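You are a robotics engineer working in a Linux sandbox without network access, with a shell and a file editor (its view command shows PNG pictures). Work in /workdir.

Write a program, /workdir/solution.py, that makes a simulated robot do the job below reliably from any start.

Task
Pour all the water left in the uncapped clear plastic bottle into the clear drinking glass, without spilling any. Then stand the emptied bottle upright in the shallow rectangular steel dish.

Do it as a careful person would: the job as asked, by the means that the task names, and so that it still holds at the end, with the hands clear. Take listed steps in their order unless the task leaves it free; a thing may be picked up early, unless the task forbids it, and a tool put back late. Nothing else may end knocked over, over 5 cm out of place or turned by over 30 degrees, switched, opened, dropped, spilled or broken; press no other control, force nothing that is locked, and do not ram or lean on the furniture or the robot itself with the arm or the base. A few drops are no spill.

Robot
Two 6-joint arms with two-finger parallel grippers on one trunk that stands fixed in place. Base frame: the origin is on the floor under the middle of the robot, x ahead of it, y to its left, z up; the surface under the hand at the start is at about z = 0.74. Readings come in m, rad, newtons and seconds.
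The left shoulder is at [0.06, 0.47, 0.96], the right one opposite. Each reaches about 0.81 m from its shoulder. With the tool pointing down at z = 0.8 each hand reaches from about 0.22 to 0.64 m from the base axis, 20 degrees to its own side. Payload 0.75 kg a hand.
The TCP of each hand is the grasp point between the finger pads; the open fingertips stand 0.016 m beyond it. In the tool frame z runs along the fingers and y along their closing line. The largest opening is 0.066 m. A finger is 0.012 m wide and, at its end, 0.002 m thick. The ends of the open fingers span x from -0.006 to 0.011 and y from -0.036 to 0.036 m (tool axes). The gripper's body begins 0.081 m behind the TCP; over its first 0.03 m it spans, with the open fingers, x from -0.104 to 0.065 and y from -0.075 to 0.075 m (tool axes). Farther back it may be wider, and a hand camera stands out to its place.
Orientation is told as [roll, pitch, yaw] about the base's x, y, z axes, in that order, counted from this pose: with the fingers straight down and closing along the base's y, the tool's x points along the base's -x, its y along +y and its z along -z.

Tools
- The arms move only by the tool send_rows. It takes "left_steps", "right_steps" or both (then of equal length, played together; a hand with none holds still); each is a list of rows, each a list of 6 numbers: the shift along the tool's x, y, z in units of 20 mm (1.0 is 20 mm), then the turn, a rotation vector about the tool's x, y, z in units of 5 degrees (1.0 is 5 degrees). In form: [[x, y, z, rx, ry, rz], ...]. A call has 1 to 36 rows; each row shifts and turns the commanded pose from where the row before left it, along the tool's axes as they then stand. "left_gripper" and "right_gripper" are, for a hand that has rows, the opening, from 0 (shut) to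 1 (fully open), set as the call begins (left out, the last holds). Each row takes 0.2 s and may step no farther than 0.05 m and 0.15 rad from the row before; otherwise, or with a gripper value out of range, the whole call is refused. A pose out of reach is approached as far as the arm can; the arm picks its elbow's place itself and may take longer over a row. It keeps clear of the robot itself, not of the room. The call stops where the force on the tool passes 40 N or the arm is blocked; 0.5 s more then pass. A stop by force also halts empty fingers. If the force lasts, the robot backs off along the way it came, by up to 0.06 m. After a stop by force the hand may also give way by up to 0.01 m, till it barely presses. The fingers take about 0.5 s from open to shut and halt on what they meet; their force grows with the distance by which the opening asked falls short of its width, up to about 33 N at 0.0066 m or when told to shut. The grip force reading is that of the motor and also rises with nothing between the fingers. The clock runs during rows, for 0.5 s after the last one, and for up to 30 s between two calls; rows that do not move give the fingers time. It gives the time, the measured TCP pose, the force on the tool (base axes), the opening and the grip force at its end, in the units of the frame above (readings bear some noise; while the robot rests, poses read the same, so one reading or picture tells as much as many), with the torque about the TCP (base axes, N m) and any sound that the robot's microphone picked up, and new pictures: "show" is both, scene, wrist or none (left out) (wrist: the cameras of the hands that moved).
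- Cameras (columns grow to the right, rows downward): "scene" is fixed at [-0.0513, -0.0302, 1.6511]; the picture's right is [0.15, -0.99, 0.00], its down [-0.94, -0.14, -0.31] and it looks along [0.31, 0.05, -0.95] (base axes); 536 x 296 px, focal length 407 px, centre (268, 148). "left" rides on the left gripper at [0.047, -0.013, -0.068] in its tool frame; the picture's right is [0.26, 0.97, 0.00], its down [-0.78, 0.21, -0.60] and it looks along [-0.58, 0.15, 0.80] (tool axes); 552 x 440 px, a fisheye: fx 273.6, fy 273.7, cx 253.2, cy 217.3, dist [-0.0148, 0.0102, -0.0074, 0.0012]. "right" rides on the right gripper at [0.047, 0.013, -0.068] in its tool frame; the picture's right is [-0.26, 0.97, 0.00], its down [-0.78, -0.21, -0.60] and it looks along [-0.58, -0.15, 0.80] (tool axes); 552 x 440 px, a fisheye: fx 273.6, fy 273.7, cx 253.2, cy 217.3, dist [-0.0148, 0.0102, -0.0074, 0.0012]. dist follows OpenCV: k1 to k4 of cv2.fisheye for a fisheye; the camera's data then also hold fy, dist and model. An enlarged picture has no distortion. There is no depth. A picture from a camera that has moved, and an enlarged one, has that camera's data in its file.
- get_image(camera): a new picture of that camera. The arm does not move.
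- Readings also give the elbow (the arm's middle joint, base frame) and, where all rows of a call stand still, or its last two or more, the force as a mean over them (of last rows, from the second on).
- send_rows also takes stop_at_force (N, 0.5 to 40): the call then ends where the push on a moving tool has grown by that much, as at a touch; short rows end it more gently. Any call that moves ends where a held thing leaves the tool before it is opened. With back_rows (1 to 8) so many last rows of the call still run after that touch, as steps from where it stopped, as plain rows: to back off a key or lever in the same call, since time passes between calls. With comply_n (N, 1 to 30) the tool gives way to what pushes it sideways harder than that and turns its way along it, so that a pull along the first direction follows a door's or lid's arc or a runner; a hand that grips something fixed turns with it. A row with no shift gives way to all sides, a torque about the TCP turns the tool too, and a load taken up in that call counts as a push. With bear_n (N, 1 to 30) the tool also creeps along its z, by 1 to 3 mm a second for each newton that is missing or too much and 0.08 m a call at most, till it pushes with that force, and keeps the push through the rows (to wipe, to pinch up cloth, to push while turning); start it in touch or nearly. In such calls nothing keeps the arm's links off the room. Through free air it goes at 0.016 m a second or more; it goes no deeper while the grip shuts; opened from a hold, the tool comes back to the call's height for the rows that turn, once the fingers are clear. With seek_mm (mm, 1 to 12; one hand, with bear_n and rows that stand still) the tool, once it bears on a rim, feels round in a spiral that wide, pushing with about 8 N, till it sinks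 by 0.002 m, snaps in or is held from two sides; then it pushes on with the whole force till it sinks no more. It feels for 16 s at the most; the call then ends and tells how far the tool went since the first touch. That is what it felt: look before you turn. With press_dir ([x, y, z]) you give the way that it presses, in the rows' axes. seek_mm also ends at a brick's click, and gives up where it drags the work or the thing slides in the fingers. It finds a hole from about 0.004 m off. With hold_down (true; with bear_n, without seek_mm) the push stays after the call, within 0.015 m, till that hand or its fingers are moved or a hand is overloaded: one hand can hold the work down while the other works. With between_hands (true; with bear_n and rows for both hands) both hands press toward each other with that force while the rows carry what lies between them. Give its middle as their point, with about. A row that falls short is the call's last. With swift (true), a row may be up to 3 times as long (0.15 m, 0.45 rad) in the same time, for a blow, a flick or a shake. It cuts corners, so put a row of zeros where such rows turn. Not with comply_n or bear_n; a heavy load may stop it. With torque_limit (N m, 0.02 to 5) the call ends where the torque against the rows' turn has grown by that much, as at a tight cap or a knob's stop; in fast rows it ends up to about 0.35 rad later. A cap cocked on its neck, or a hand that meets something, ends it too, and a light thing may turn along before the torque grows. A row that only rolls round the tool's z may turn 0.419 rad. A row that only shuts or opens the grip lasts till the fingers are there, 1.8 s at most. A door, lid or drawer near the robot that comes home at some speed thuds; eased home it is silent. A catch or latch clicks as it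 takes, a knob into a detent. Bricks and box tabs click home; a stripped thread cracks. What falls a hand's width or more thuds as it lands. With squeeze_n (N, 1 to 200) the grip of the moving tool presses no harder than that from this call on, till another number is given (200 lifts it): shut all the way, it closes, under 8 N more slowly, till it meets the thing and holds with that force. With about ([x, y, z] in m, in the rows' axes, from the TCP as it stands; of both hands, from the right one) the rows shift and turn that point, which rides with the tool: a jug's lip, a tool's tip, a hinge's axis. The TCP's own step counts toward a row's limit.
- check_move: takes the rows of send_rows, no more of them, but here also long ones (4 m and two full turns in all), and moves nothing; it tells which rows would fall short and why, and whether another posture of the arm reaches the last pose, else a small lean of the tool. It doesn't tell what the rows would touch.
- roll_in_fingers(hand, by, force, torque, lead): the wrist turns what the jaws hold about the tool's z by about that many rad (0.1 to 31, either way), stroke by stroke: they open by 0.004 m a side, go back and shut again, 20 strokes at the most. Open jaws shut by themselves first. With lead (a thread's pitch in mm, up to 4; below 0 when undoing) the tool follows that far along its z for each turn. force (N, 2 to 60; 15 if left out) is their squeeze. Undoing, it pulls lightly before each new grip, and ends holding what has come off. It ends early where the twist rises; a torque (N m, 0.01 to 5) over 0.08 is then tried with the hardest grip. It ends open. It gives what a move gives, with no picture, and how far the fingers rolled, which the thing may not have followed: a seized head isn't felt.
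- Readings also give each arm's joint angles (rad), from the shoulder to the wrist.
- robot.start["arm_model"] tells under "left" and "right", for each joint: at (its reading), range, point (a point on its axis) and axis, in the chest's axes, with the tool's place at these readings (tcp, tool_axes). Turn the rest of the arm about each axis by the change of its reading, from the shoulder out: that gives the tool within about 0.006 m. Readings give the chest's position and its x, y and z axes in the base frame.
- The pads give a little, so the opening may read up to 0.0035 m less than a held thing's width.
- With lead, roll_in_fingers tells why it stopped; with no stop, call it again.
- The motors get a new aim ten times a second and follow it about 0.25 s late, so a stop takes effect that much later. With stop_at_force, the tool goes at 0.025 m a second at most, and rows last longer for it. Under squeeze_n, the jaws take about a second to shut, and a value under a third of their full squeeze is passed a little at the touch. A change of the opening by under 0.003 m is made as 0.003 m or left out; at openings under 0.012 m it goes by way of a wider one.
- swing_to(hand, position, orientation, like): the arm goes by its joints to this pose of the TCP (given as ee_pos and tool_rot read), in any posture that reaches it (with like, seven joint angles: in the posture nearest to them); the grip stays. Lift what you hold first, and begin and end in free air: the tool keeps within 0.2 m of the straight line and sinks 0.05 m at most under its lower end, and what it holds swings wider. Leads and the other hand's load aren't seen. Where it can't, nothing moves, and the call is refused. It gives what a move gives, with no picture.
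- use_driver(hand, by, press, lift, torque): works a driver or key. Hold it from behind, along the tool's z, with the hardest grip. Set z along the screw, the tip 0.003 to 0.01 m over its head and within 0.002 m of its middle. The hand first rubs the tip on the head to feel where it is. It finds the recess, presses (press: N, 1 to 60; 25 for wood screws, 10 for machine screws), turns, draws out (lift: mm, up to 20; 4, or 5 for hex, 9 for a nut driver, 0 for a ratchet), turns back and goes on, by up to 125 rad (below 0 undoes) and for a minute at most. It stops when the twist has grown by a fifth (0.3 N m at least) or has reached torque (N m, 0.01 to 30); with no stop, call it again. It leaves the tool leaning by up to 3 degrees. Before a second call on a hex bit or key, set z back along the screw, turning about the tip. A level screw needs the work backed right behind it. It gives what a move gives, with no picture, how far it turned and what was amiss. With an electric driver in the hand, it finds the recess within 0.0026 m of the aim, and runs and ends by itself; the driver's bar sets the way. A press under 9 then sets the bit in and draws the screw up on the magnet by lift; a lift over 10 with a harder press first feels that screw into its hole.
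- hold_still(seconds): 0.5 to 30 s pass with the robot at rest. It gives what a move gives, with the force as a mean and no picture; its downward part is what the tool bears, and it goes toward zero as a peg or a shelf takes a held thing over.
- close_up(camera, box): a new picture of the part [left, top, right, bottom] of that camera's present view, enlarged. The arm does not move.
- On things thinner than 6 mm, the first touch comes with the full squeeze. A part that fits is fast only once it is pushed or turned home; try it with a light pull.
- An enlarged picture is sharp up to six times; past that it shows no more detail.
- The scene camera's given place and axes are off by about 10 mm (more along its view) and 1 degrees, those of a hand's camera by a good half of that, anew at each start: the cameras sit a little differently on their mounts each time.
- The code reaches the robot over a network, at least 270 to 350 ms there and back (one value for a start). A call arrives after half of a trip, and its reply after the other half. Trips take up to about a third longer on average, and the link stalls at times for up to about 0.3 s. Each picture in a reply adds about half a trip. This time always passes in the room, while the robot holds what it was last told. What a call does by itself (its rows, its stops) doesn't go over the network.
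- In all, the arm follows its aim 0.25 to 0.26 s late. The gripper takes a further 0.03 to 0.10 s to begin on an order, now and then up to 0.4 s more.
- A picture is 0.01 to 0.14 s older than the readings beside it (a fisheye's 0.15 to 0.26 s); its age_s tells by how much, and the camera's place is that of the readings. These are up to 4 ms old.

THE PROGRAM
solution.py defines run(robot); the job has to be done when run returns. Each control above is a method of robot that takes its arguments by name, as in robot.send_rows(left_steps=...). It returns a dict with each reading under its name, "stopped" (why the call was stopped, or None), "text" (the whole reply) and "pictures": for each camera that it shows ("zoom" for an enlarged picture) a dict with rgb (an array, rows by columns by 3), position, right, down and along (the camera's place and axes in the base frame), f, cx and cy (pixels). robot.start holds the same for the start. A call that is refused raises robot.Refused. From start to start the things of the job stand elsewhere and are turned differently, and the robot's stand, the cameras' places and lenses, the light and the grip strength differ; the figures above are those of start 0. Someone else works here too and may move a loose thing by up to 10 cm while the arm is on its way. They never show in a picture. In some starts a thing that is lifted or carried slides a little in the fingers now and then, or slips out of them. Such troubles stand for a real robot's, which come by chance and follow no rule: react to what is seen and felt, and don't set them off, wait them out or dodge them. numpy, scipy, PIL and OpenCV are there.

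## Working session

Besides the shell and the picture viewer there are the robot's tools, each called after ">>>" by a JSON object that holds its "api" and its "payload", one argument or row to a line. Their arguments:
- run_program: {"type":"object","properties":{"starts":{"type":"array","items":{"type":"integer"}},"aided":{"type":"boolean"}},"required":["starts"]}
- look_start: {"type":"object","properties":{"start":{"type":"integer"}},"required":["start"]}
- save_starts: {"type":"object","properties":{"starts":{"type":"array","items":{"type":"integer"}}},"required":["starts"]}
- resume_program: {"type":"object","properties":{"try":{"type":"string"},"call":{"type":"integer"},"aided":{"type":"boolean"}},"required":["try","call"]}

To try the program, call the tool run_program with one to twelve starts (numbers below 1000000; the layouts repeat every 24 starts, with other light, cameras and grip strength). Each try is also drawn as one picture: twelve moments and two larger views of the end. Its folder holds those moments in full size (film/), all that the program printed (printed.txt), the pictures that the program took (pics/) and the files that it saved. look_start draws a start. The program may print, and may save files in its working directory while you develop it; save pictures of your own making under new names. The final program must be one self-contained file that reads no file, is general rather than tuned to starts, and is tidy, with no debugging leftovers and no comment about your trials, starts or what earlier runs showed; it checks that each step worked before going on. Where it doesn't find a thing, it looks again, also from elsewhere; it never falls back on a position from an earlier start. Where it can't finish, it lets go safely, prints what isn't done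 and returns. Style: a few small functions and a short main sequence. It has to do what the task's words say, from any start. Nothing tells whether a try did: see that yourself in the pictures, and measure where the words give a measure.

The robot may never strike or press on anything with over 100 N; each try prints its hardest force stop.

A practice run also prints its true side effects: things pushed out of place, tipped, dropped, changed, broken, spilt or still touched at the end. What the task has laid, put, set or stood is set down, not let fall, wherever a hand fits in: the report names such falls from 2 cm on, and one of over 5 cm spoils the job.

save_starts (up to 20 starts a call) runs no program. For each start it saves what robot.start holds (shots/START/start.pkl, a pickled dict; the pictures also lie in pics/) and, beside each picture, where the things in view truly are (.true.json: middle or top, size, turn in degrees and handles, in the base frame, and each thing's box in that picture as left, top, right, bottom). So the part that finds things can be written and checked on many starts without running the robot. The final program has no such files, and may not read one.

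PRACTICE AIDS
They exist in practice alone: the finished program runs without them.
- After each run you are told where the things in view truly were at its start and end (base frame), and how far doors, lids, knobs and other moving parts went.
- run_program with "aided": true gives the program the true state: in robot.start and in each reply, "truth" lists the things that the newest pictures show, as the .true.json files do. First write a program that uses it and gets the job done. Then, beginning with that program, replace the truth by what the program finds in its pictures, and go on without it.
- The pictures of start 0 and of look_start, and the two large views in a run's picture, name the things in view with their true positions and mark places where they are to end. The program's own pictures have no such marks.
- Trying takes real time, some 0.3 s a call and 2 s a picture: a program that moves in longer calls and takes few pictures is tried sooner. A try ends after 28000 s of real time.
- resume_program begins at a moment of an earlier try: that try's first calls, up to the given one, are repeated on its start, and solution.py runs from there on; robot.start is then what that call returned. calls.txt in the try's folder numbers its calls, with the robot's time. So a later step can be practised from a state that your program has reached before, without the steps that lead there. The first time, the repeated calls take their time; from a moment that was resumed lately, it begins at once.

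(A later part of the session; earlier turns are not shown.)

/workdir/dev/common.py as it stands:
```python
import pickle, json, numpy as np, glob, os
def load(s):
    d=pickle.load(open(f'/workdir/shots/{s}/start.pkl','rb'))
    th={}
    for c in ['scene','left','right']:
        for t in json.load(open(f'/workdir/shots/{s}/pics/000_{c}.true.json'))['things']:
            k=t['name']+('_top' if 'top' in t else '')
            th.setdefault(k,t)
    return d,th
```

View /workdir/dev/w.png

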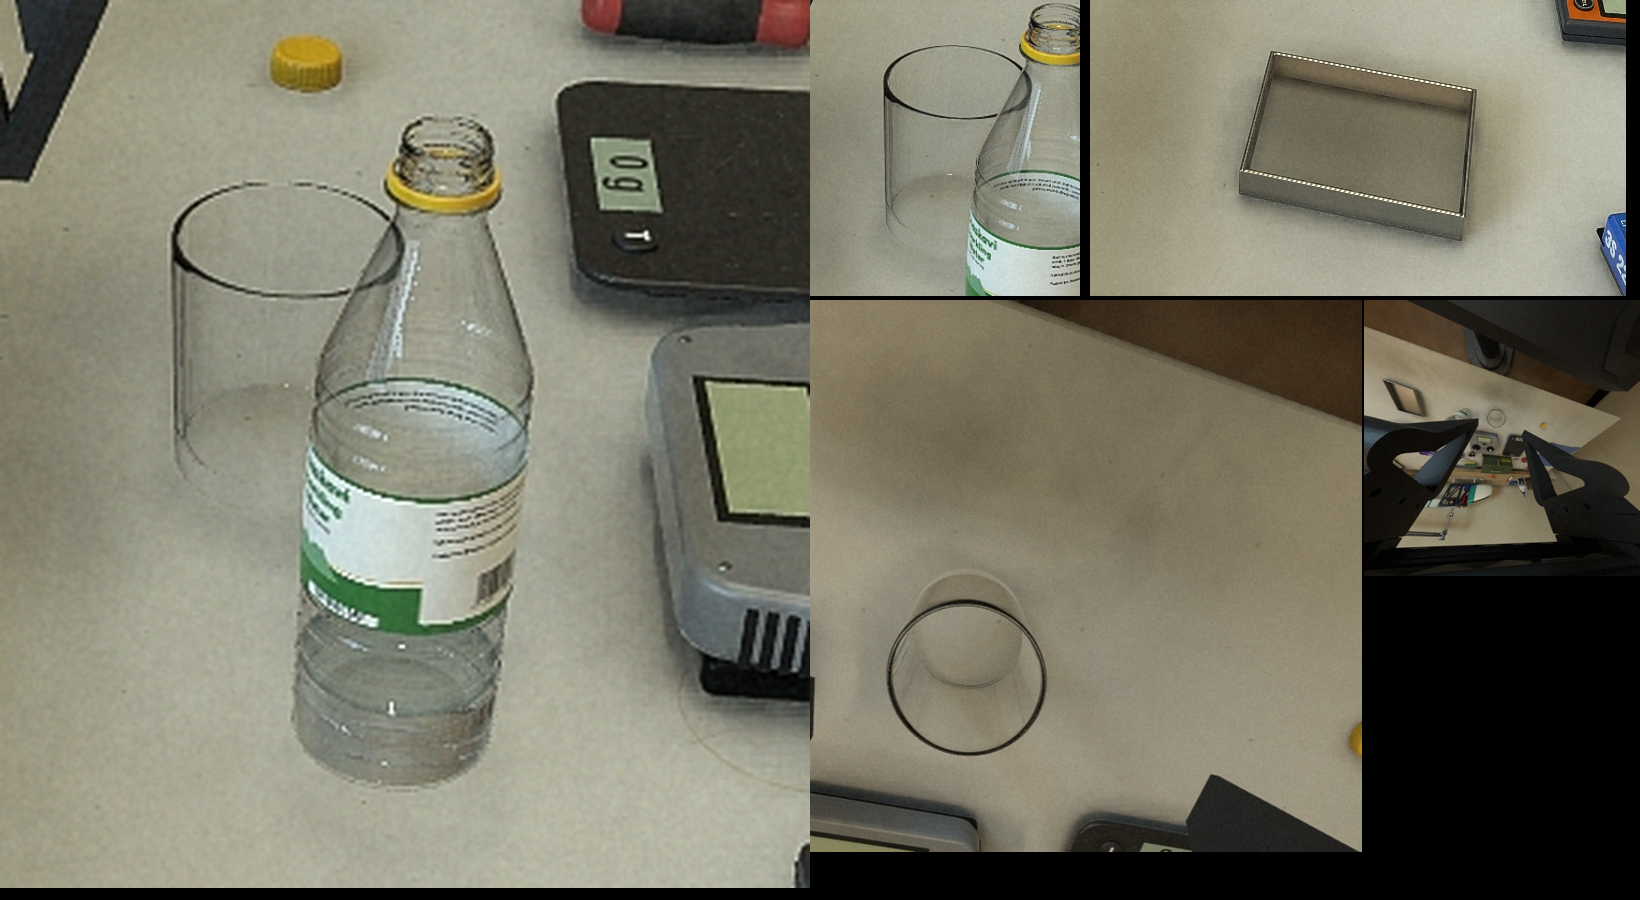

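```bash
cd /workdir/dev && cat > kin.py <<'EOF'
import numpy as np
from scipy.spatial.transform import Rotation as Rot
DOWN=np.diag([-1.,1.,-1.])
def unit(v): v=np.asarray(v,float); return v/np.linalg.norm(v)
def turn(axis,angle): return Rot.from_rotvec(unit(axis)*angle).as_matrix()
def rot_of(rpy): return Rot.from_euler('xyz',rpy).as_matrix()@DOWN
def rpy_of(R): return Rot.from_matrix(R@DOWN).as_euler('xyz')
class Kin:
    def __init__(s,start,side):
        m=start['arm_model'][side]; s.j=[i for i,r in enumerate(m['range']) if r[1]>r[0]]
        s.at=np.array(m['at']); s.rng=np.array(m['range']); o=np.array(start['chest position'])
        s.pt=np.array(m['point'])+o; s.ax=np.array(m['axis']); s.tcp=np.array(m['tcp'])+o
        s.R=Rot.from_matrix(np.array(m['tool_axes']).T).as_matrix()
    def fk(s,q):
        R=np.eye(3); t=np.zeros(3); pts=[]; axs=[]
        for i in s.j:
            pts.append(R@s.pt[i]+t); axs.append(R@s.ax[i])
            Q=turn(s.ax[i],q[i]-s.at[i]); t=t+R@(s.pt[i]-Q@s.pt[i]); R=R@Q
        return R@s.tcp+t, R@s.R, np.array(pts), np.array(axs)
    def ik(s,p,R,q0,n=60):
        q=np.array(q0,float)
        for _ in range(n):
            P,Q,pts,axs=s.fk(q)
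            e=np.r_[p-P,0.2*Rot.from_matrix(R@Q.T).as_rotvec()]
            if np.linalg.norm(e)<2e-4: return q
            J=np.vstack([np.cross(axs,P-pts).T,0.2*axs.T])
            d=J.T@np.linalg.solve(J@J.T+1e-4*np.eye(6),e)
            q[s.j]+=d*min(1,0.4/np.abs(d).max())
            q=np.clip(q,s.rng[:,0],s.rng[:,1])
        return None
def level(yaw,dip=0.,top=False):
    z=np.array([np.cos(yaw)*np.cos(dip),np.sin(yaw)*np.cos(dip),-np.sin(dip)])
    y=np.array([-np.sin(yaw),np.cos(yaw),0.])*(-1 if top else 1)
    return np.c_[np.cross(y,z),y,z]
EOF
python3 -c "
from common import *; from kin import *
np.set_printoptions(precision=3,suppress=True)
d,th=load(19); k=Kin(d,'left')
print(rot_of(d['left_tool_rot']), k.R)
print(level(0,np.pi/2))
print(np.linalg.norm(k.pt[3]-k.pt[1]),np.linalg.norm(k.pt[5]-k.pt[3]),np.linalg.norm(k.pt[5]-k.tcp))
print(k.fk(np.zeros(7))[2], k.fk(np.zeros(7))[0],k.fk(np.zeros(7))[1],k.fk(np.zeros(7))[3])
k2=Kin(d,'right');print(k2.fk(np.zeros(7))[2], k2.fk(np.zeros(7))[0],k2.fk(np.zeros(7))[1],k2.fk(np.zeros(7))[3])
b=np.array([0.432,-0.005,0.94])
for yaw in range(-110,10,15):
    q=k.ik(b,level(np.radians(yaw)),[0.9,0.5,0,1.9,0,-0.8,0]); print(yaw,q)
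"
cat > prof.py <<'EOF'
import json,numpy as np,cv2
p=json.load(open('/workdir/runs/003_start19/pics/001_zoom.json')); im=cv2.imread('/workdir/runs/003_start19/pics/001_zoom.png')
S=4; im=cv2.resize(im,None,fx=S,fy=S,interpolation=cv2.INTER_CUBIC)
def pr(P):
    v=P-np.array(p['position']); z=v@p['along']; return np.c_[p['cx']+p['f']*(v@p['right'])/z,p['cy']+p['f']*(v@p['down'])/z]
a=np.linspace(0,2*np.pi,100)
off=np.array([float(x) for x in __import__('sys').argv[1:3]])
for h,r in [(0.004,0.03),(0.02,0.032),(0.068,0.031),(0.118,0.031),(0.135,0.032),(0.192,0.016),(0.213,0.013)]:
    uv=(pr(np.c_[0.432+r*np.cos(a),-0.005+r*np.sin(a),0*a+0.74+h])+off)*S
    for u in uv: cv2.circle(im,(int(u[0]),int(u[1])),1,(0,0,255),-1)
cv2.imwrite('w.png',im[100:1150,800:1350])
EOF
python3 prof.py 0 0
```

```text
[[-1.     0.    -0.007]
 [ 0.     1.     0.009]
 [ 0.007  0.009 -1.   ]] [[-1.     0.    -0.007]
 [ 0.     1.     0.009]
 [ 0.008  0.009 -1.   ]]
[[-1. -0.  0.]
 [ 0.  1.  0.]
 [-0.  0. -1.]]
0.30588684182226594 0.29994839556163655 0.19971374514539553
[[0.06  0.47  0.912]
 [0.06  0.47  0.96 ]
 [0.12  0.47  1.26 ]
 [0.12  0.47  1.46 ]
 [0.12  0.47  1.56 ]
 [0.12  0.47  1.665]] [0.12 0.47 1.76] [[ 1.     0.001 -0.001]
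 [-0.001  1.    -0.   ]
 [ 0.001  0.     1.   ]] [[ 0.  0. -1.]
 [-0.  1.  0.]
 [-0.  1.  0.]
 [-0. -0. -1.]
 [-0.  1. -0.]
 [-0.  0. -1.]]
[[ 0.06  -0.47   0.912]
 [ 0.06  -0.47   0.96 ]
 [ 0.12  -0.47   1.26 ]
 [ 0.12  -0.47   1.46 ]
 [ 0.119 -0.47   1.56 ]
 [ 0.119 -0.47   1.665]] [ 0.119 -0.47   1.76 ] [[ 1.    -0.001 -0.001]
 [ 0.001  1.    -0.   ]
 [ 0.001 -0.     1.   ]] [[ 0.  0.  1.]
 [-0.  1.  0.]
 [-0.  1. -0.]
 [-0. -0.  1.]
 [-0.  1. -0.]
 [-0.  0.  1.]]
-110 [ 0.578  0.899  0.     1.234 -1.448 -1.377  0.996]
-95 [ 0.617  0.762  0.     1.521 -1.206 -1.178  0.785]
-80 [ 0.69   0.666  0.     1.723 -0.864 -1.023  0.546]
-65 [ 0.796  0.61   0.     1.843 -0.427 -0.928  0.266]
-50 [ 0.923  0.595  0.     1.877  0.064 -0.901 -0.041]
-35 [ 1.047  0.621  0.     1.82   0.547 -0.946 -0.343]
-20 [ 1.145  0.687  0.     1.678  0.962 -1.058 -0.613]
-5 [ 1.209  0.793  0.     1.456  1.278 -1.225 -0.842]
```

View /workdir/dev/w.png

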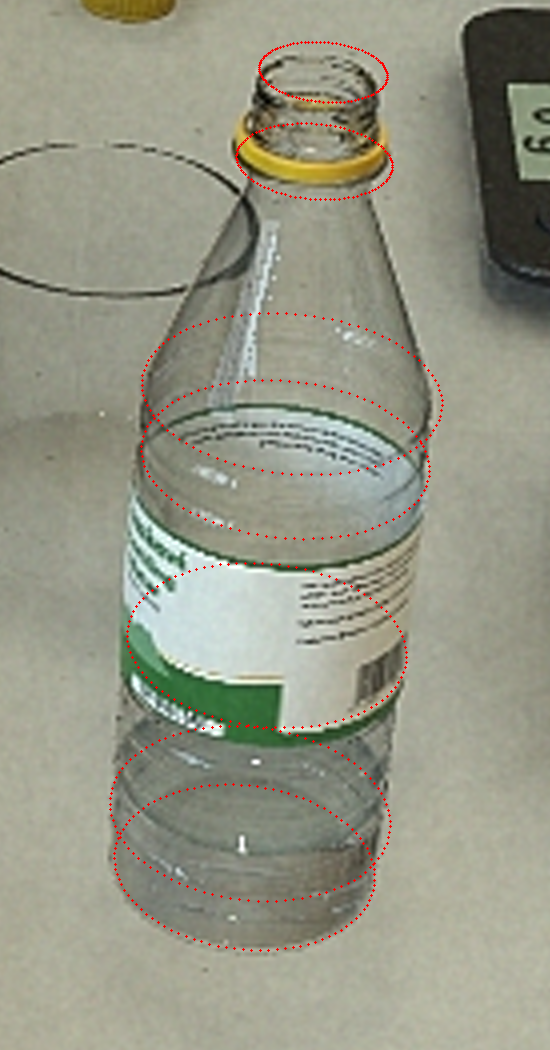

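```bash
cd /workdir/dev && cat > lib.py <<'EOF'
import pickle
np.set_printoptions(precision=4,suppress=True,linewidth=200)
LOG=[]
def truth(r,name):
    for t in r.get('truth',[]):
        if t['name']==name and 'centre' in t: return t
class Arm:
    def __init__(s,robot,side):
        s.robot,s.side=robot,side; s.kin=Kin(robot.start,side); s.read(robot.start); s.cp,s.cR=s.p,s.R
    def read(s,r):
        s.r=r; s.p=np.array(r[s.side+'_ee_pos']); s.R=rot_of(r[s.side+'_tool_rot']); s.q=np.array(r[s.side+'_joint angles'])
    def rep(s,tag):
        r=s.r; b=truth(r,'water bottle')
        print(f"{tag:10s} t={r['time_s']} p={s.p} err={(s.p-s.cp)*1000} rot={np.degrees(Rot.from_matrix(s.R@s.cR.T).as_rotvec()).round(1)} F={r[s.side+'_ft_force']} T={r[s.side+'_wrist_torque']} w={r[s.side+'_width']} g={r[s.side+'_gripper_force']} q={s.q.round(2)} stop={r['stopped']}", b and (b['centre'],b['tilt'],b['foot_top_z']), [l for l in r['text'].split('\n') if not l.startswith(('left_','right_','time','chest','left joints','right joints'))])
    def swing(s,p,R,like=None,tag='swing'):
        q=s.kin.ik(np.array(p),R,s.q if like is None else like)
        s.read(s.robot.swing_to(hand=s.side,position=list(map(float,p)),orientation=list(map(float,rpy_of(R))),like=list(map(float,q)))); s.cp,s.cR=np.array(p,float),R; s.rep(tag)
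    def path(s,poses,grip=None,tag='path',**kw):
        rows=[]
        for p,R in poses:
            rows.append(list(map(float,np.r_[s.cR.T@(p-s.cp)/0.02,Rot.from_matrix(s.cR.T@R).as_rotvec()/np.radians(5)]))); s.cp,s.cR=np.array(p,float),R
        if grip is not None: kw[s.side+'_gripper']=grip
        for i in range(0,len(rows),36):
            s.read(s.robot.send_rows(**{s.side+'_steps':rows[i:i+36]},**kw))
        s.rep(tag)
    def go(s,p,R=None,step=0.02,rstep=0.1,still=0,**kw):
        R=s.cR if R is None else R; p=np.array(p,float); w=Rot.from_matrix(R@s.cR.T).as_rotvec()
        n=max(1,int(np.ceil(max(np.linalg.norm(p-s.cp)/step,np.linalg.norm(w)/rstep))))
        s.path([(s.cp+(p-s.cp)*k/n,Rot.from_rotvec(w*k/n).as_matrix()@s.cR) for k in range(1,n+1)]+[(p,R)]*still,**kw)
    def snap(s,tag,box=None,cam=None):
        cam=cam or s.side
        r=s.robot.get_image(camera=cam) if box is None else s.robot.close_up(camera=cam,box=box)
        pic=list(r['pictures'].values())[0]
        LOG.append(dict(tag=tag,side=cam,pic=pic,p=s.p,R=s.R,q=s.q,truth=r.get('truth')))
        b=truth(r,'water bottle'); print('   snap',len(LOG)-1,tag,cam,b and (b['centre'],b['tilt'],b['foot_top_z']))
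        return r
def save(): pickle.dump(LOG,open('log.pkl','wb'))
def aim(side,cam,target,up=(0,0,1)):
    sg=1 if side=='left' else -1
    C=np.array([[0.26*sg,0.97,0],[-0.78,0.21*sg,-0.6],[-0.58,0.15*sg,0.8]]).T
    C=Rot.from_matrix(C).as_matrix()@turn([1,0,0],np.radians(20))
    a=unit(np.array(target)-cam); r=unit(np.cross(up,a)); W=np.c_[r,np.cross(a,r),a]
    R=W@C.T
    return np.array(cam)-R@np.array([0.047,-0.013*sg,-0.068]),R
EOF
cat > e1.py <<'EOF'
def run(robot):
    L,Rt=Arm(robot,'left'),Arm(robot,'right')
    b=np.array(truth(robot.start,'water bottle')['centre']); g=np.array(truth(robot.start,'tumbler')['centre'])
    try:
        neck=np.r_[b[:2],0.94]
        Rt.go([0.3,-0.3,1.1])
        p,R=aim('right',np.array([b[0]-0.05,b[1]-0.3,1.05]),np.r_[b[:2],0.88])
        Rt.swing(p,R); Rt.snap('obs')
        d=neck-[0.06,0.47,0]; yaw=np.arctan2(d[1],d[0]); R=level(yaw)
        L.swing(neck-0.12*R[:,2]+[0,0,0.06],R,like=[0.9,0.5,0,1.9,0,-0.8,0])
        L.go(neck-0.1*R[:,2],tag='pre'); L.snap('pre')
        L.go(neck-0.04*R[:,2],tag='pre2'); L.snap('pre2')
        L.go(neck,tag='at',step=0.01); L.snap('at'); Rt.snap('at',[156,20,356,220])
        L.go(L.cp+(neck-L.p),tag='at corr'); L.snap('at'); Rt.snap('at',[156,20,356,220])
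        L.go(L.cp,grip=0,still=4,tag='shut'); L.snap('shut'); Rt.snap('shut',[156,20,356,220])
        L.go(L.cp+[0,0,0.04],step=0.01,tag='lift'); L.snap('lift'); Rt.snap('lift',[156,20,356,220])
        R0=level(np.radians(-60))
        side=np.cross([0,0,1],R0[:,2])
        Rt.snap('x')
        p,R=aim('right',np.array([g[0]+0.05,g[1]-0.33,1.08]),np.r_[g[:2],0.88])
        Rt.go(p,R)
        sg=1
        ax=np.cross([0,0,1],sg*side)
        P=np.r_[g[:2],0]-sg*side*0.03
        L.go(L.cp+[0,0,0.09],tag='up')
        L.go(P+[0,0,1.06],R0,tag='over'); L.snap('over')
        for th,z in ((30,1.04),(55,0.99),(70,0.93),(78,0.9),(84,0.89),(90,0.885),(96,0.885),(102,0.885),(110,0.885),(120,0.89),(125,0.89)):
            L.go(P+[0,0,z],turn(ax,np.radians(th))@R0,rstep=0.1 if th<75 else 0.02,tag=f'tilt{th}')
            if th>50: L.snap(f't{th}'); Rt.snap(f't{th}',[156,20,356,220])
        L.go(L.cp,still=10); Rt.snap('end',[156,20,356,220])
        for th,z in ((90,0.92),(55,1.0),(0,1.06)):
            L.go(P+[0,0,z],turn(ax,np.radians(th))@R0,tag=f'tilt{th}')
        R=level(yaw)
        L.go(neck+[0,0,0.12],R); L.go(neck+[0,0,0.02],tag='low'); L.snap('low'); L.go(neck+[0,0,-0.002],step=0.005,tag='down'); L.snap('down')
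        L.go(L.cp,grip=1,still=3,tag='open'); L.go(L.cp-0.1*R[:,2]); L.snap('back')
    finally: save()
EOF
cat kin.py lib.py e1.py > ../solution.py
cat > sheet.py <<'EOF'
import pickle,sys,numpy as np,cv2
run=sys.argv[1]; L=pickle.load(open(f'/workdir/runs/{run}/log.pkl','rb'))
idx=eval(sys.argv[2]) if len(sys.argv)>2 else range(len(L)); n=int(sys.argv[3]) if len(sys.argv)>3 else 5; w=1600//n
tiles=[]
for i in idx:
    im=L[i]['pic']['rgb']; im=cv2.resize(im,(w,int(w*im.shape[0]/im.shape[1])),interpolation=cv2.INTER_AREA); t=np.zeros((w,w,3),np.uint8); t[:im.shape[0]]=im[:w]
    cv2.putText(t,f"{i} {L[i]['tag']} {L[i]['side']}",(3,14),0,0.5,(255,0,255),1); tiles.append(t)
while len(tiles)%n: tiles.append(np.zeros((w,w,3),np.uint8))
cv2.imwrite('/workdir/dev/w.png',np.vstack([np.hstack(tiles[i:i+n]) for i in range(0,len(tiles),n)])[:,:,::-1])
EOF
```

```text
(no output)
```

>>> {"api": "run_program", "payload": {
  "starts": [19],
  "aided": true
}}

```text
start 19: the program ran to its end; ended at 91 s after 69 calls; force stops 0; side effects: none; picture: runs/004_start19/film.png
truly, at the start (base frame, m): water bottle middle [0.432, -0.005, 0.846], turned -64.0 degrees; tumbler middle [0.392, 0.144, 0.786], turned 124.0 degrees; steel parts dish top [0.426, -0.25, 0.742], turned 172.0 degrees; steel parts dish middle [0.426, -0.25, 0.75], turned 172.0 degrees; throttle stick middle [0.618, 0.147, 0.806], turned to -26.0 degrees (shut -26.0, open 26.0); kitchen scale tare button middle [0.529, 0.285, 0.759], slid to -0.0 (shut 0.0, open 0.002); cell checker middle [0.58, -0.11, 0.749], turned -90.0 degrees; elevator stick middle [0.632, 0.053, 0.81], turned to 0.0 degrees (shut 0.0, open 26.0); radio transmitter middle [0.634, 0.1, 0.768], turned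 -90.0 degrees; rudder gimbal middle [0.632, 0.147, 0.777], turned to 0.0 degrees (shut 0.0, open 26.0); aileron gimbal middle [0.632, 0.053, 0.777], turned to 0.0 degrees (shut 0.0, open 26.0); lid middle [0.4, 0.45, 0.746], turned -90.0 degrees; three-cell battery pack middle [0.578, -0.345, 0.754], turned -76.0 degrees; checker lead middle [0.649, -0.15, 0.743]; kitchen scale middle [0.615, 0.34, 0.749], turned -90.0 degrees
truly, at the end (base frame, m): water bottle middle [0.434, -0.008, 0.846], turned -65.0 degrees; tumbler middle [0.386, 0.144, 0.786], turned 137.0 degrees; steel parts dish top [0.426, -0.25, 0.742], turned 172.0 degrees; transmitter power switch middle [0.592, 0.105, 0.79], slid to 0.0 (shut 0.0, open 0.01); elevator stick middle [0.632, 0.053, 0.81], turned to 0.0 degrees (shut 0.0, open 26.0); throttle stick middle [0.618, 0.147, 0.806], turned to -26.0 degrees (shut -26.0, open 26.0); radio transmitter middle [0.634, 0.1, 0.768], turned -90.0 degrees; aileron gimbal middle [0.632, 0.053, 0.777], turned to 0.0 degrees (shut 0.0, open 26.0); rudder gimbal middle [0.632, 0.147, 0.777], turned to 0.0 degrees (shut 0.0, open 26.0); kitchen scale tare button middle [0.529, 0.285, 0.759], slid to -0.0 (shut 0.0, open 0.002); cell checker middle [0.58, -0.11, 0.749], turned -90.0 degrees; motor hold switch middle [0.678, 0.034, 0.804], turned to 18.0 degrees (shut -18.0, open 18.0); steel parts dish middle [0.426, -0.25, 0.75], turned 172.0 degrees; checker lead middle [0.649, -0.15, 0.743]; kitchen scale middle [0.615, 0.34, 0.749], turned -90.0 degrees; checker plug middle [0.679, -0.206, 0.745], turned 175.0 degrees
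truly, parts that move: throttle stick turns from -26 (shut) to 26 (open) degrees: -26 at the start, -26 to -26 on the way, -26 at the end; kitchen scale tare button slides from 0 (shut) to 2 (open) mm: -0 at the start, -0 to -0 on the way, -0 at the end; elevator stick turns from 0 (shut) to 26 (open) degrees: 0 at the start, 0 to 0 on the way, 0 at the end; rudder gimbal turns from 0 (shut) to 26 (open) degrees: 0 at the start, 0 to 0 on the way, 0 at the end; aileron gimbal turns from 0 (shut) to 26 (open) degrees: 0 at the start, 0 to 0 on the way, 0 at the end; checker step key slides from 0 (shut) to 2 (open) mm: -0 at the start, -0 to -0 on the way, -0 at the end; transmitter power switch slides from 0 (shut) to 10 (open) mm: 0 at the start, 0 to 0 on the way, 0 at the end; motor hold switch turns from -18 (shut) to 18 (open) degrees: 18 at the start, 18 to 18 on the way, 18 at the end
[0.3654 0.1302 0.8824] err=[-0.6192  1.2    -7.6   ] rot=[0.8 0.5 0.2] F=[3.1, -2.4, -2.4] T=[-0.05, -0.11, -0.12] w=0.0313 g=30.9 q=[ 0.68  0.57  0.    2.4  -0.36 -1.39  2.24] stop=None ([0.308, 0.09, 0.914], 123, [0.828, 1.0]) []
   snap 33 end right ([0.308, 0.09, 0.914], 123, [0.828, 1.0])
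tilt90     t=73.4 p=[0.3658 0.1301 0.9046] err=[ -0.2192   1.1    -15.4   ] rot=[1.  1.9 0.2] F=[7.7, -5.1, -14.7] T=[-0.28, -0.16, -0.1] w=0.0313 g=30.7 q=[ 0.68  0.47  0.    2.42 -0.38 -1.3   1.68] stop=None ([0.296, 0.087, 0.894], 89, [0.857, 0.931]) []
tilt55     t=75.7 p=[0.3665 0.1307 0.9823] err=[  0.4808   1.7    -17.7   ] rot=[1.2 2.2 0.3] F=[4.7, -2.1, -11.9] T=[-0.3, -0.13, 0.0] w=0.0313 g=30.9 q=[ 0.68  0.17  0.    2.43 -0.43 -1.02  1.2 ] stop=None ([0.309, 0.097, 0.928], 54, [0.836, 1.02]) []
tilt0      t=78.6 p=[0.366  0.1291 1.0385] err=[ -0.0192   0.1    -21.5   ] rot=[1.7 2.6 0.1] F=[0.0, 0.1, -11.8] T=[-0.32, -0.08, -0.04] w=0.0313 g=30.7 q=[ 0.68 -0.02  0.    2.38 -0.51 -0.8   0.38] stop=None ([0.364, 0.128, 0.953], 2, [0.846, 1.061]) []
path       t=81.0 p=[ 0.4311 -0.0003  1.0493] err=[ -0.9   4.7 -10.7] rot=[0.9 0.5 0. ] F=[-9.9, 12.1, -0.2] T=[-0.19, -0.24, -0.02] w=0.0313 g=30.9 q=[ 0.9   0.33  0.    1.85 -0.01 -0.59  0.  ] stop=None ([0.429, -0.005, 0.964], 4, [0.856, 1.073]) []
low        t=83.1 p=[ 0.4323 -0.0045  0.9552] err=[ 0.3  0.5 -4.8] rot=[ 0.4  0.5 -0. ] F=[2.3, -3.5, 5.4] T=[0.24, 0.26, 0.03] w=0.0313 g=31.1 q=[ 0.9   0.55  0.    1.88 -0.   -0.85  0.  ] stop=None ([0.429, -0.01, 0.87], 3, [0.761, 0.979]) []
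   snap 34 low left ([0.429, -0.01, 0.869], 3, [0.761, 0.978])
down       t=85.5 p=[ 0.4319 -0.0036  0.9323] err=[-0.1  1.4 -5.7] rot=[ 0.5  0.5 -0. ] F=[-1.7, 2.7, 6.8] T=[0.41, 0.31, -0.1] w=0.0313 g=30.8 q=[ 0.9   0.61  0.    1.88 -0.   -0.9   0.  ] stop=None ([0.428, -0.009, 0.848], 3, [0.739, 0.956]) []
   snap 35 down left ([0.428, -0.009, 0.848], 3, [0.739, 0.956])
open       t=88.0 p=[ 0.4317 -0.0037  0.9314] err=[-0.3  1.3 -6.6] rot=[0.6 0.5 0. ] F=[-3.6, 5.7, 5.4] T=[-0.02, -0.08, -0.04] w=0.0661 g=0.0 q=[ 0.91  0.61  0.    1.88 -0.   -0.9   0.  ] stop=None ([0.436, -0.008, 0.847], 1, [0.74, 0.954]) []
path       t=89.9 p=[0.3701 0.0729 0.9184] err=[ -0.2424  -0.8295 -19.6   ] rot=[ 1.8  1.4 -0.1] F=[7.4, -9.8, -11.4] T=[0.28, 0.22, -0.02] w=0.0661 g=0.0 q=[ 0.91  0.46  0.    2.28  0.   -1.13  0.  ] stop=None ([0.434, -0.008, 0.847], 0, [0.74, 0.953]) []
   snap 36 back left ([0.434, -0.008, 0.846], 0, [0.74, 0.953])
```

```bash
cd /workdir/dev && grep -v snap ../runs/004_start19/printed.txt | head -24 | cut -c1-260; python3 sheet.py 004_start19 "[0,1,2,5,6,7,8,9,10,12,15,16,17,18,19,20,21,22,24,26,28,30,31,32,33]" 5
```

```text
path       t=2.5 p=[ 0.3033 -0.2963  1.0977] err=[ 3.3  3.7 -2.3] rot=[ 0.3  0.1 -0.1] F=[10.4, 8.7, 5.4] T=[0.17, -0.42, -0.06] w=0.0661 g=0.0 q=[ 0.62 -0.19  0.    1.65  0.    1.69  0.62] stop=None ([0.432, -0.005, 0.846], 0, [0.74, 0.953]) []
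swing      t=5.3 p=[ 0.3953 -0.2239  1.0338] err=[-0.8368 -0.0137 -1.2763] rot=[-0.5  0.2  0.4] F=[1.7, -0.1, 6.4] T=[-0.16, 0.34, 0.34] w=0.0661 g=0.0 q=[ 0.34 -0.05  0.    1.91  0.78  1.03 -1.67] stop=None ([0.432, -0.005, 0.846], 0, [0.74, 0.953]) []
solution.py:88: UserWarning: Gimbal lock detected. Setting third angle to zero since it is not possible to uniquely determine all angles.
  L.swing(neck-0.12*R[:,2]+[0,0,0.06],R,like=[0.9,0.5,0,1.9,0,-0.8,0])
swing      t=9.7 p=[0.3585 0.0876 0.9826] err=[  0.4892  -1.8754 -17.4   ] rot=[ 1.6  1.7 -0.3] F=[8.1, -12.4, -8.4] T=[0.24, 0.29, 0.07] w=0.0661 g=0.1 q=[ 0.91  0.21  0.    2.35 -0.01 -0.95  0.01] stop=None ([0.432, -0.005, 0.846], 0, [0.74, 0.953]) []
pre        t=11.4 p=[0.3671 0.0769 0.9337] err=[-3.2424  3.1705 -6.3   ] rot=[ 0.8  1.  -0.3] F=[-7.7, 7.5, 7.6] T=[0.21, 0.26, 0.07] w=0.0661 g=0.1 q=[ 0.9   0.41  0.    2.3  -0.01 -1.12  0.01] stop=None ([0.432, -0.005, 0.846], 0, [0.74, 0.953]) []
pre2       t=13.4 p=[0.4047 0.0297 0.9338] err=[-2.6369  3.2082 -6.2   ] rot=[ 0.6  0.7 -0.1] F=[-7.9, 11.7, 5.0] T=[-0.22, -0.21, -0.05] w=0.0661 g=0.0 q=[ 0.9   0.52  0.    2.06 -0.   -1.    0.  ] stop=None ([0.432, -0.005, 0.846], 0, [0.74, 0.953]) []
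at         t=15.6 p=[ 0.4303 -0.002   0.9325] err=[-1.7  3.  -7.5] rot=[ 0.7  0.7 -0. ] F=[-8.2, 12.5, 4.7] T=[-0.27, -0.17, 0.04] w=0.0661 g=0.1 q=[ 0.9   0.6   0.    1.89 -0.   -0.9   0.  ] stop=None ([0.432, -0.005, 0.846], 0, [0.74, 0.953]) []
at corr    t=17.8 p=[ 0.4323 -0.0048  0.9317] err=[ -1.4   3.2 -15.8] rot=[ 1.3  1.1 -0.2] F=[-7.1, 9.8, -0.3] T=[-0.27, -0.16, 0.03] w=0.0661 g=0.1 q=[ 0.9   0.6   0.    1.88 -0.   -0.88  0.  ] stop=None ([0.432, -0.005, 0.846], 0, [0.74, 0.953]) []
shut       t=21.0 p=[ 0.4327 -0.0055  0.9326] err=[ -1.    2.5 -14.9] rot=[ 1.2  1.  -0.1] F=[-4.3, 5.7, 2.3] T=[0.01, -0.02, -0.09] w=0.0317 g=31.8 q=[ 0.9   0.6   0.    1.87 -0.   -0.87  0.  ] stop=None ([0.428, -0.008, 0.848], 3, [0.74, 0.956]) []
lift       t=24.0 p=[ 0.4335 -0.0056  0.9541] err=[ -0.2   2.4 -33.4] rot=[ 2.5  2.  -0. ] F=[3.1, -2.2, -12.1] T=[-0.24, -0.22, 0.03] w=0.0317 g=32.1 q=[ 0.9   0.53  0.    1.87 -0.   -0.78  0.  ] stop=None ([0.429, -0.007, 0.869], 3, [0.761, 0.978]) []
path       t=27.8 p=[ 0.4306 -0.1078  1.0544] err=[ 0.2585 -2.8145 -8.2008] rot=[-0.6  0.5 -0.2] F=[-15.4, -9.3, -6.2] T=[0.22, -0.21, -0.23] w=0.0661 g=0.1 q=[ 0.53  0.34  0.    1.31  0.71  1.27 -1.58] stop=None ([0.429, -0.008, 0.871], 3, [0.762, 0.98]) []
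up         t=29.7 p=[ 0.4363 -0.0086  1.0387] err=[  2.6  -0.6 -38.8] rot=[ 2.8  2.1 -0.1] F=[-1.1, 1.2, -11.5] T=[-0.24, -0.17, 0.01] w=0.0317 g=32.3 q=[ 0.9   0.36  0.    1.81 -0.   -0.53  0.  ] stop=None ([0.433, -0.01, 0.954], 4, [0.845, 1.063]) []
over       t=32.3 p=[0.3673 0.1268 1.0421] err=[  1.2808  -2.2    -17.9   ] rot=[ 1.8  1.5 -0. ] F=[10.8, -11.5, -6.3] T=[0.26, 0.16, 0.2] w=0.0317 g=31.8 q=[ 0.69 -0.01  0.    2.37 -0.51 -0.8   0.36] stop=None ([0.367, 0.126, 0.957], 3, [0.849, 1.065]) []
tilt30     t=34.9 p=[0.3663 0.1293 1.0375] err=[ 0.2808  0.3    -2.5   ] rot=[ 1.  -0.4  0. ] F=[2.5, -1.1, 6.9] T=[0.43, 0.05, 0.05] w=0.0317 g=32.3 q=[ 0.68  0.01  0.    2.39 -0.48 -0.87  0.83] stop=None ([0.335, 0.109, 0.96], 26, [0.848, 1.072]) []
tilt55     t=36.9 p=[0.366  0.1285 0.9885] err=[-0.0192 -0.5    -1.5   ] rot=[ 0.7 -0.4 -0.1] F=[2.4, -4.5, 7.2] T=[0.38, 0.06, 0.13] w=0.0317 g=32.1 q=[ 0.68  0.17  0.    2.42 -0.42 -1.05  1.16] stop=None ([0.311, 0.095, 0.932], 52, [0.837, 1.027]) []
tilt70     t=39.7 p=[0.3664 0.1295 0.9272] err=[ 0.3808  0.5    -2.8   ] rot=[ 0.7 -0.2 -0. ] F=[0.3, -0.8, 5.5] T=[0.2, -0.04, 0.05] w=0.0317 g=32.3 q=[ 0.68  0.4   0.    2.42 -0.39 -1.26  1.33] stop=None ([0.301, 0.09, 0.889], 67, [0.814, 0.963]) []
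tilt78     t=43.1 p=[0.3628 0.1318 0.8936] err=[-3.2192  2.8    -6.4   ] rot=[1.3 0.2 0. ] F=[-6.3, 6.9, 9.7] T=[0.44, 0.01, -0.04] w=0.0317 g=32.3 q=[ 0.68  0.52  0.    2.42 -0.37 -1.36  1.43] stop=None ([0.295, 0.091, 0.866], 75, [0.804, 0.927]) []
tilt84     t=46.4 p=[0.3637 0.1304 0.8847] err=[-2.3192  1.4    -5.3   ] rot=[ 1.1  0.2 -0.1] F=[-4.8, 3.5, 8.6] T=[0.4, 0.06, 0.05] w=0.0317 g=32.3 q=[ 0.68  0.56  0.    2.4  -0.37 -1.38  1.52] stop=None ([0.294, 0.089, 0.865], 82, [0.814, 0.916]) []
tilt90     t=49.6 p=[0.3644 0.131  0.8804] err=[-1.6192  2.     -4.6   ] rot=[1.2 0.1 0.2] F=[-3.9, 5.2, 7.1] T=[0.11, -0.12, -0.1] w=0.0317 g=31.9 q=[ 0.68  0.57  0.    2.4  -0.37 -1.4   1.62] stop=None ([0.295, 0.088, 0.868], 87, [0.828, 0.908]) []
tilt96     t=52.9 p=[0.3651 0.1316 0.8811] err=[-0.9192  2.6    -3.9   ] rot=[ 1.  -0.3  0. ] F=[-4.6, 4.1, 7.7] T=[0.48, -0.02, -0.06] w=0.0317 g=31.5 q=[ 0.68  0.57  0.    2.4  -0.37 -1.4   1.72] stop=None ([0.296, 0.089, 0.876], 93, [0.835, 0.917]) []
tilt102    t=56.0 p=[0.3681 0.1328 0.8828] err=[ 2.0808  3.8    -2.2   ] rot=[ 1.  -1.   0.6] F=[-3.6, 7.6, 8.2] T=[0.97, 0.11, -0.15] w=0.0315 g=31.4 q=[ 0.68  0.57  0.    2.4  -0.37 -1.4   1.82] stop=None ([0.3, 0.089, 0.885], 99, [0.834, 0.936]) []
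tilt110    t=59.4 p=[0.3687 0.1327 0.8845] err=[ 2.6808  3.7    -0.5   ] rot=[ 0.3 -0.8  0.6] F=[-5.4, 6.5, 6.4] T=[0.55, 0.05, 0.04] w=0.0311 g=30.5 q=[ 0.68  0.57  0.    2.39 -0.37 -1.41  1.97] stop=None ([0.303, 0.089, 0.898], 107, [0.833, 0.962]) []
tilt120    t=63.4 p=[0.3674 0.1304 0.8843] err=[ 1.3808  1.4    -5.7   ] rot=[0.4 0.1 0.2] F=[3.8, -2.3, -2.3] T=[-0.27, -0.19, 0.05] w=0.0313 g=31.1 q=[ 0.68  0.57  0.    2.39 -0.37 -1.4   2.16] stop=None ([0.307, 0.09, 0.91], 118, [0.83, 0.99]) []
```

View /workdir/dev/w.png

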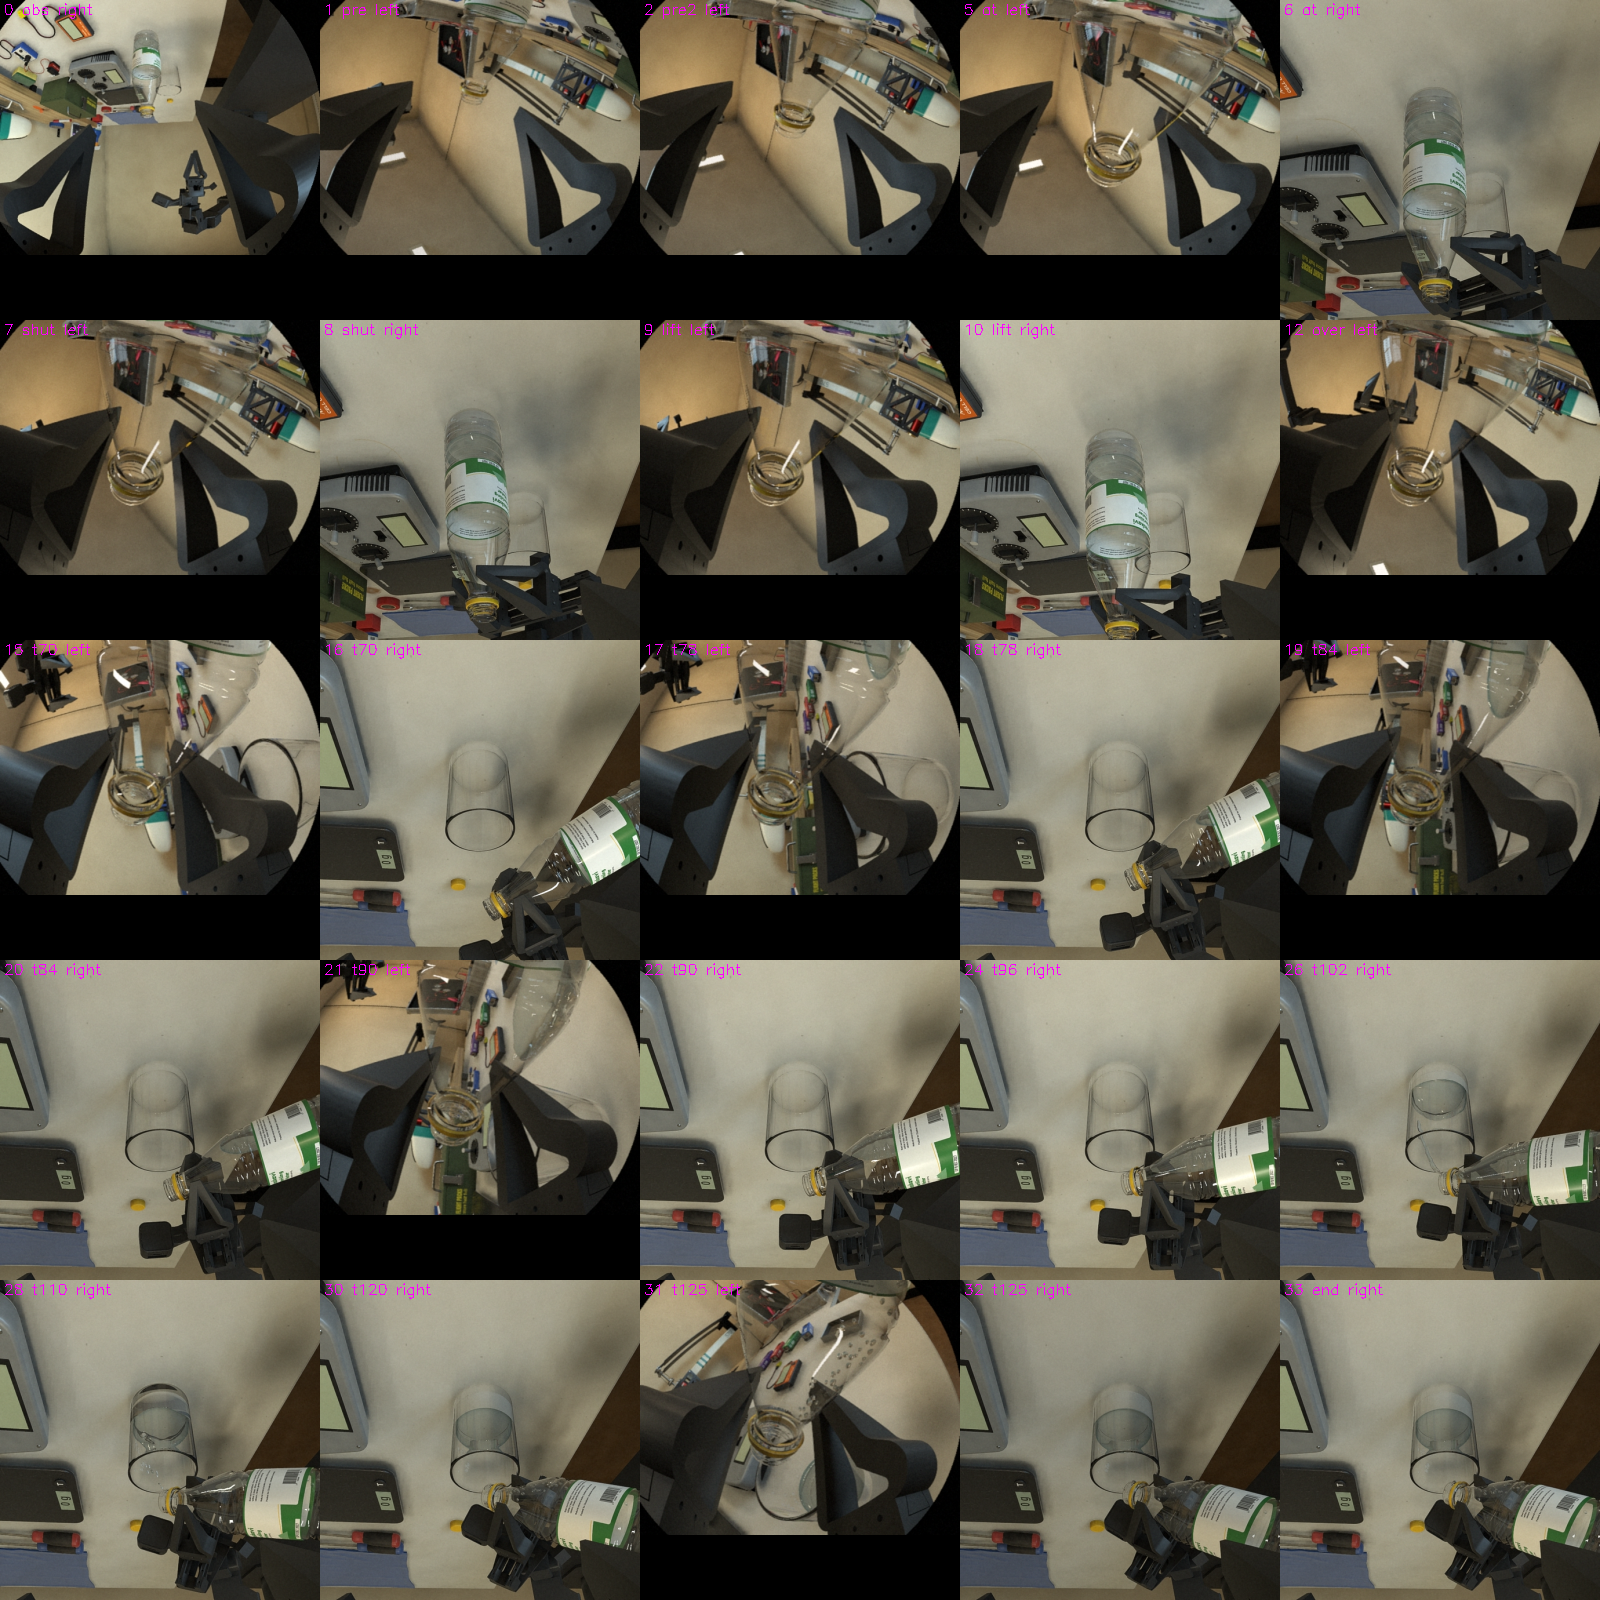

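```bash
cd /workdir/dev && python3 sheet.py 004_start19 "[1,2,7,26,28,33]" 3
```

```text
(no output)
```

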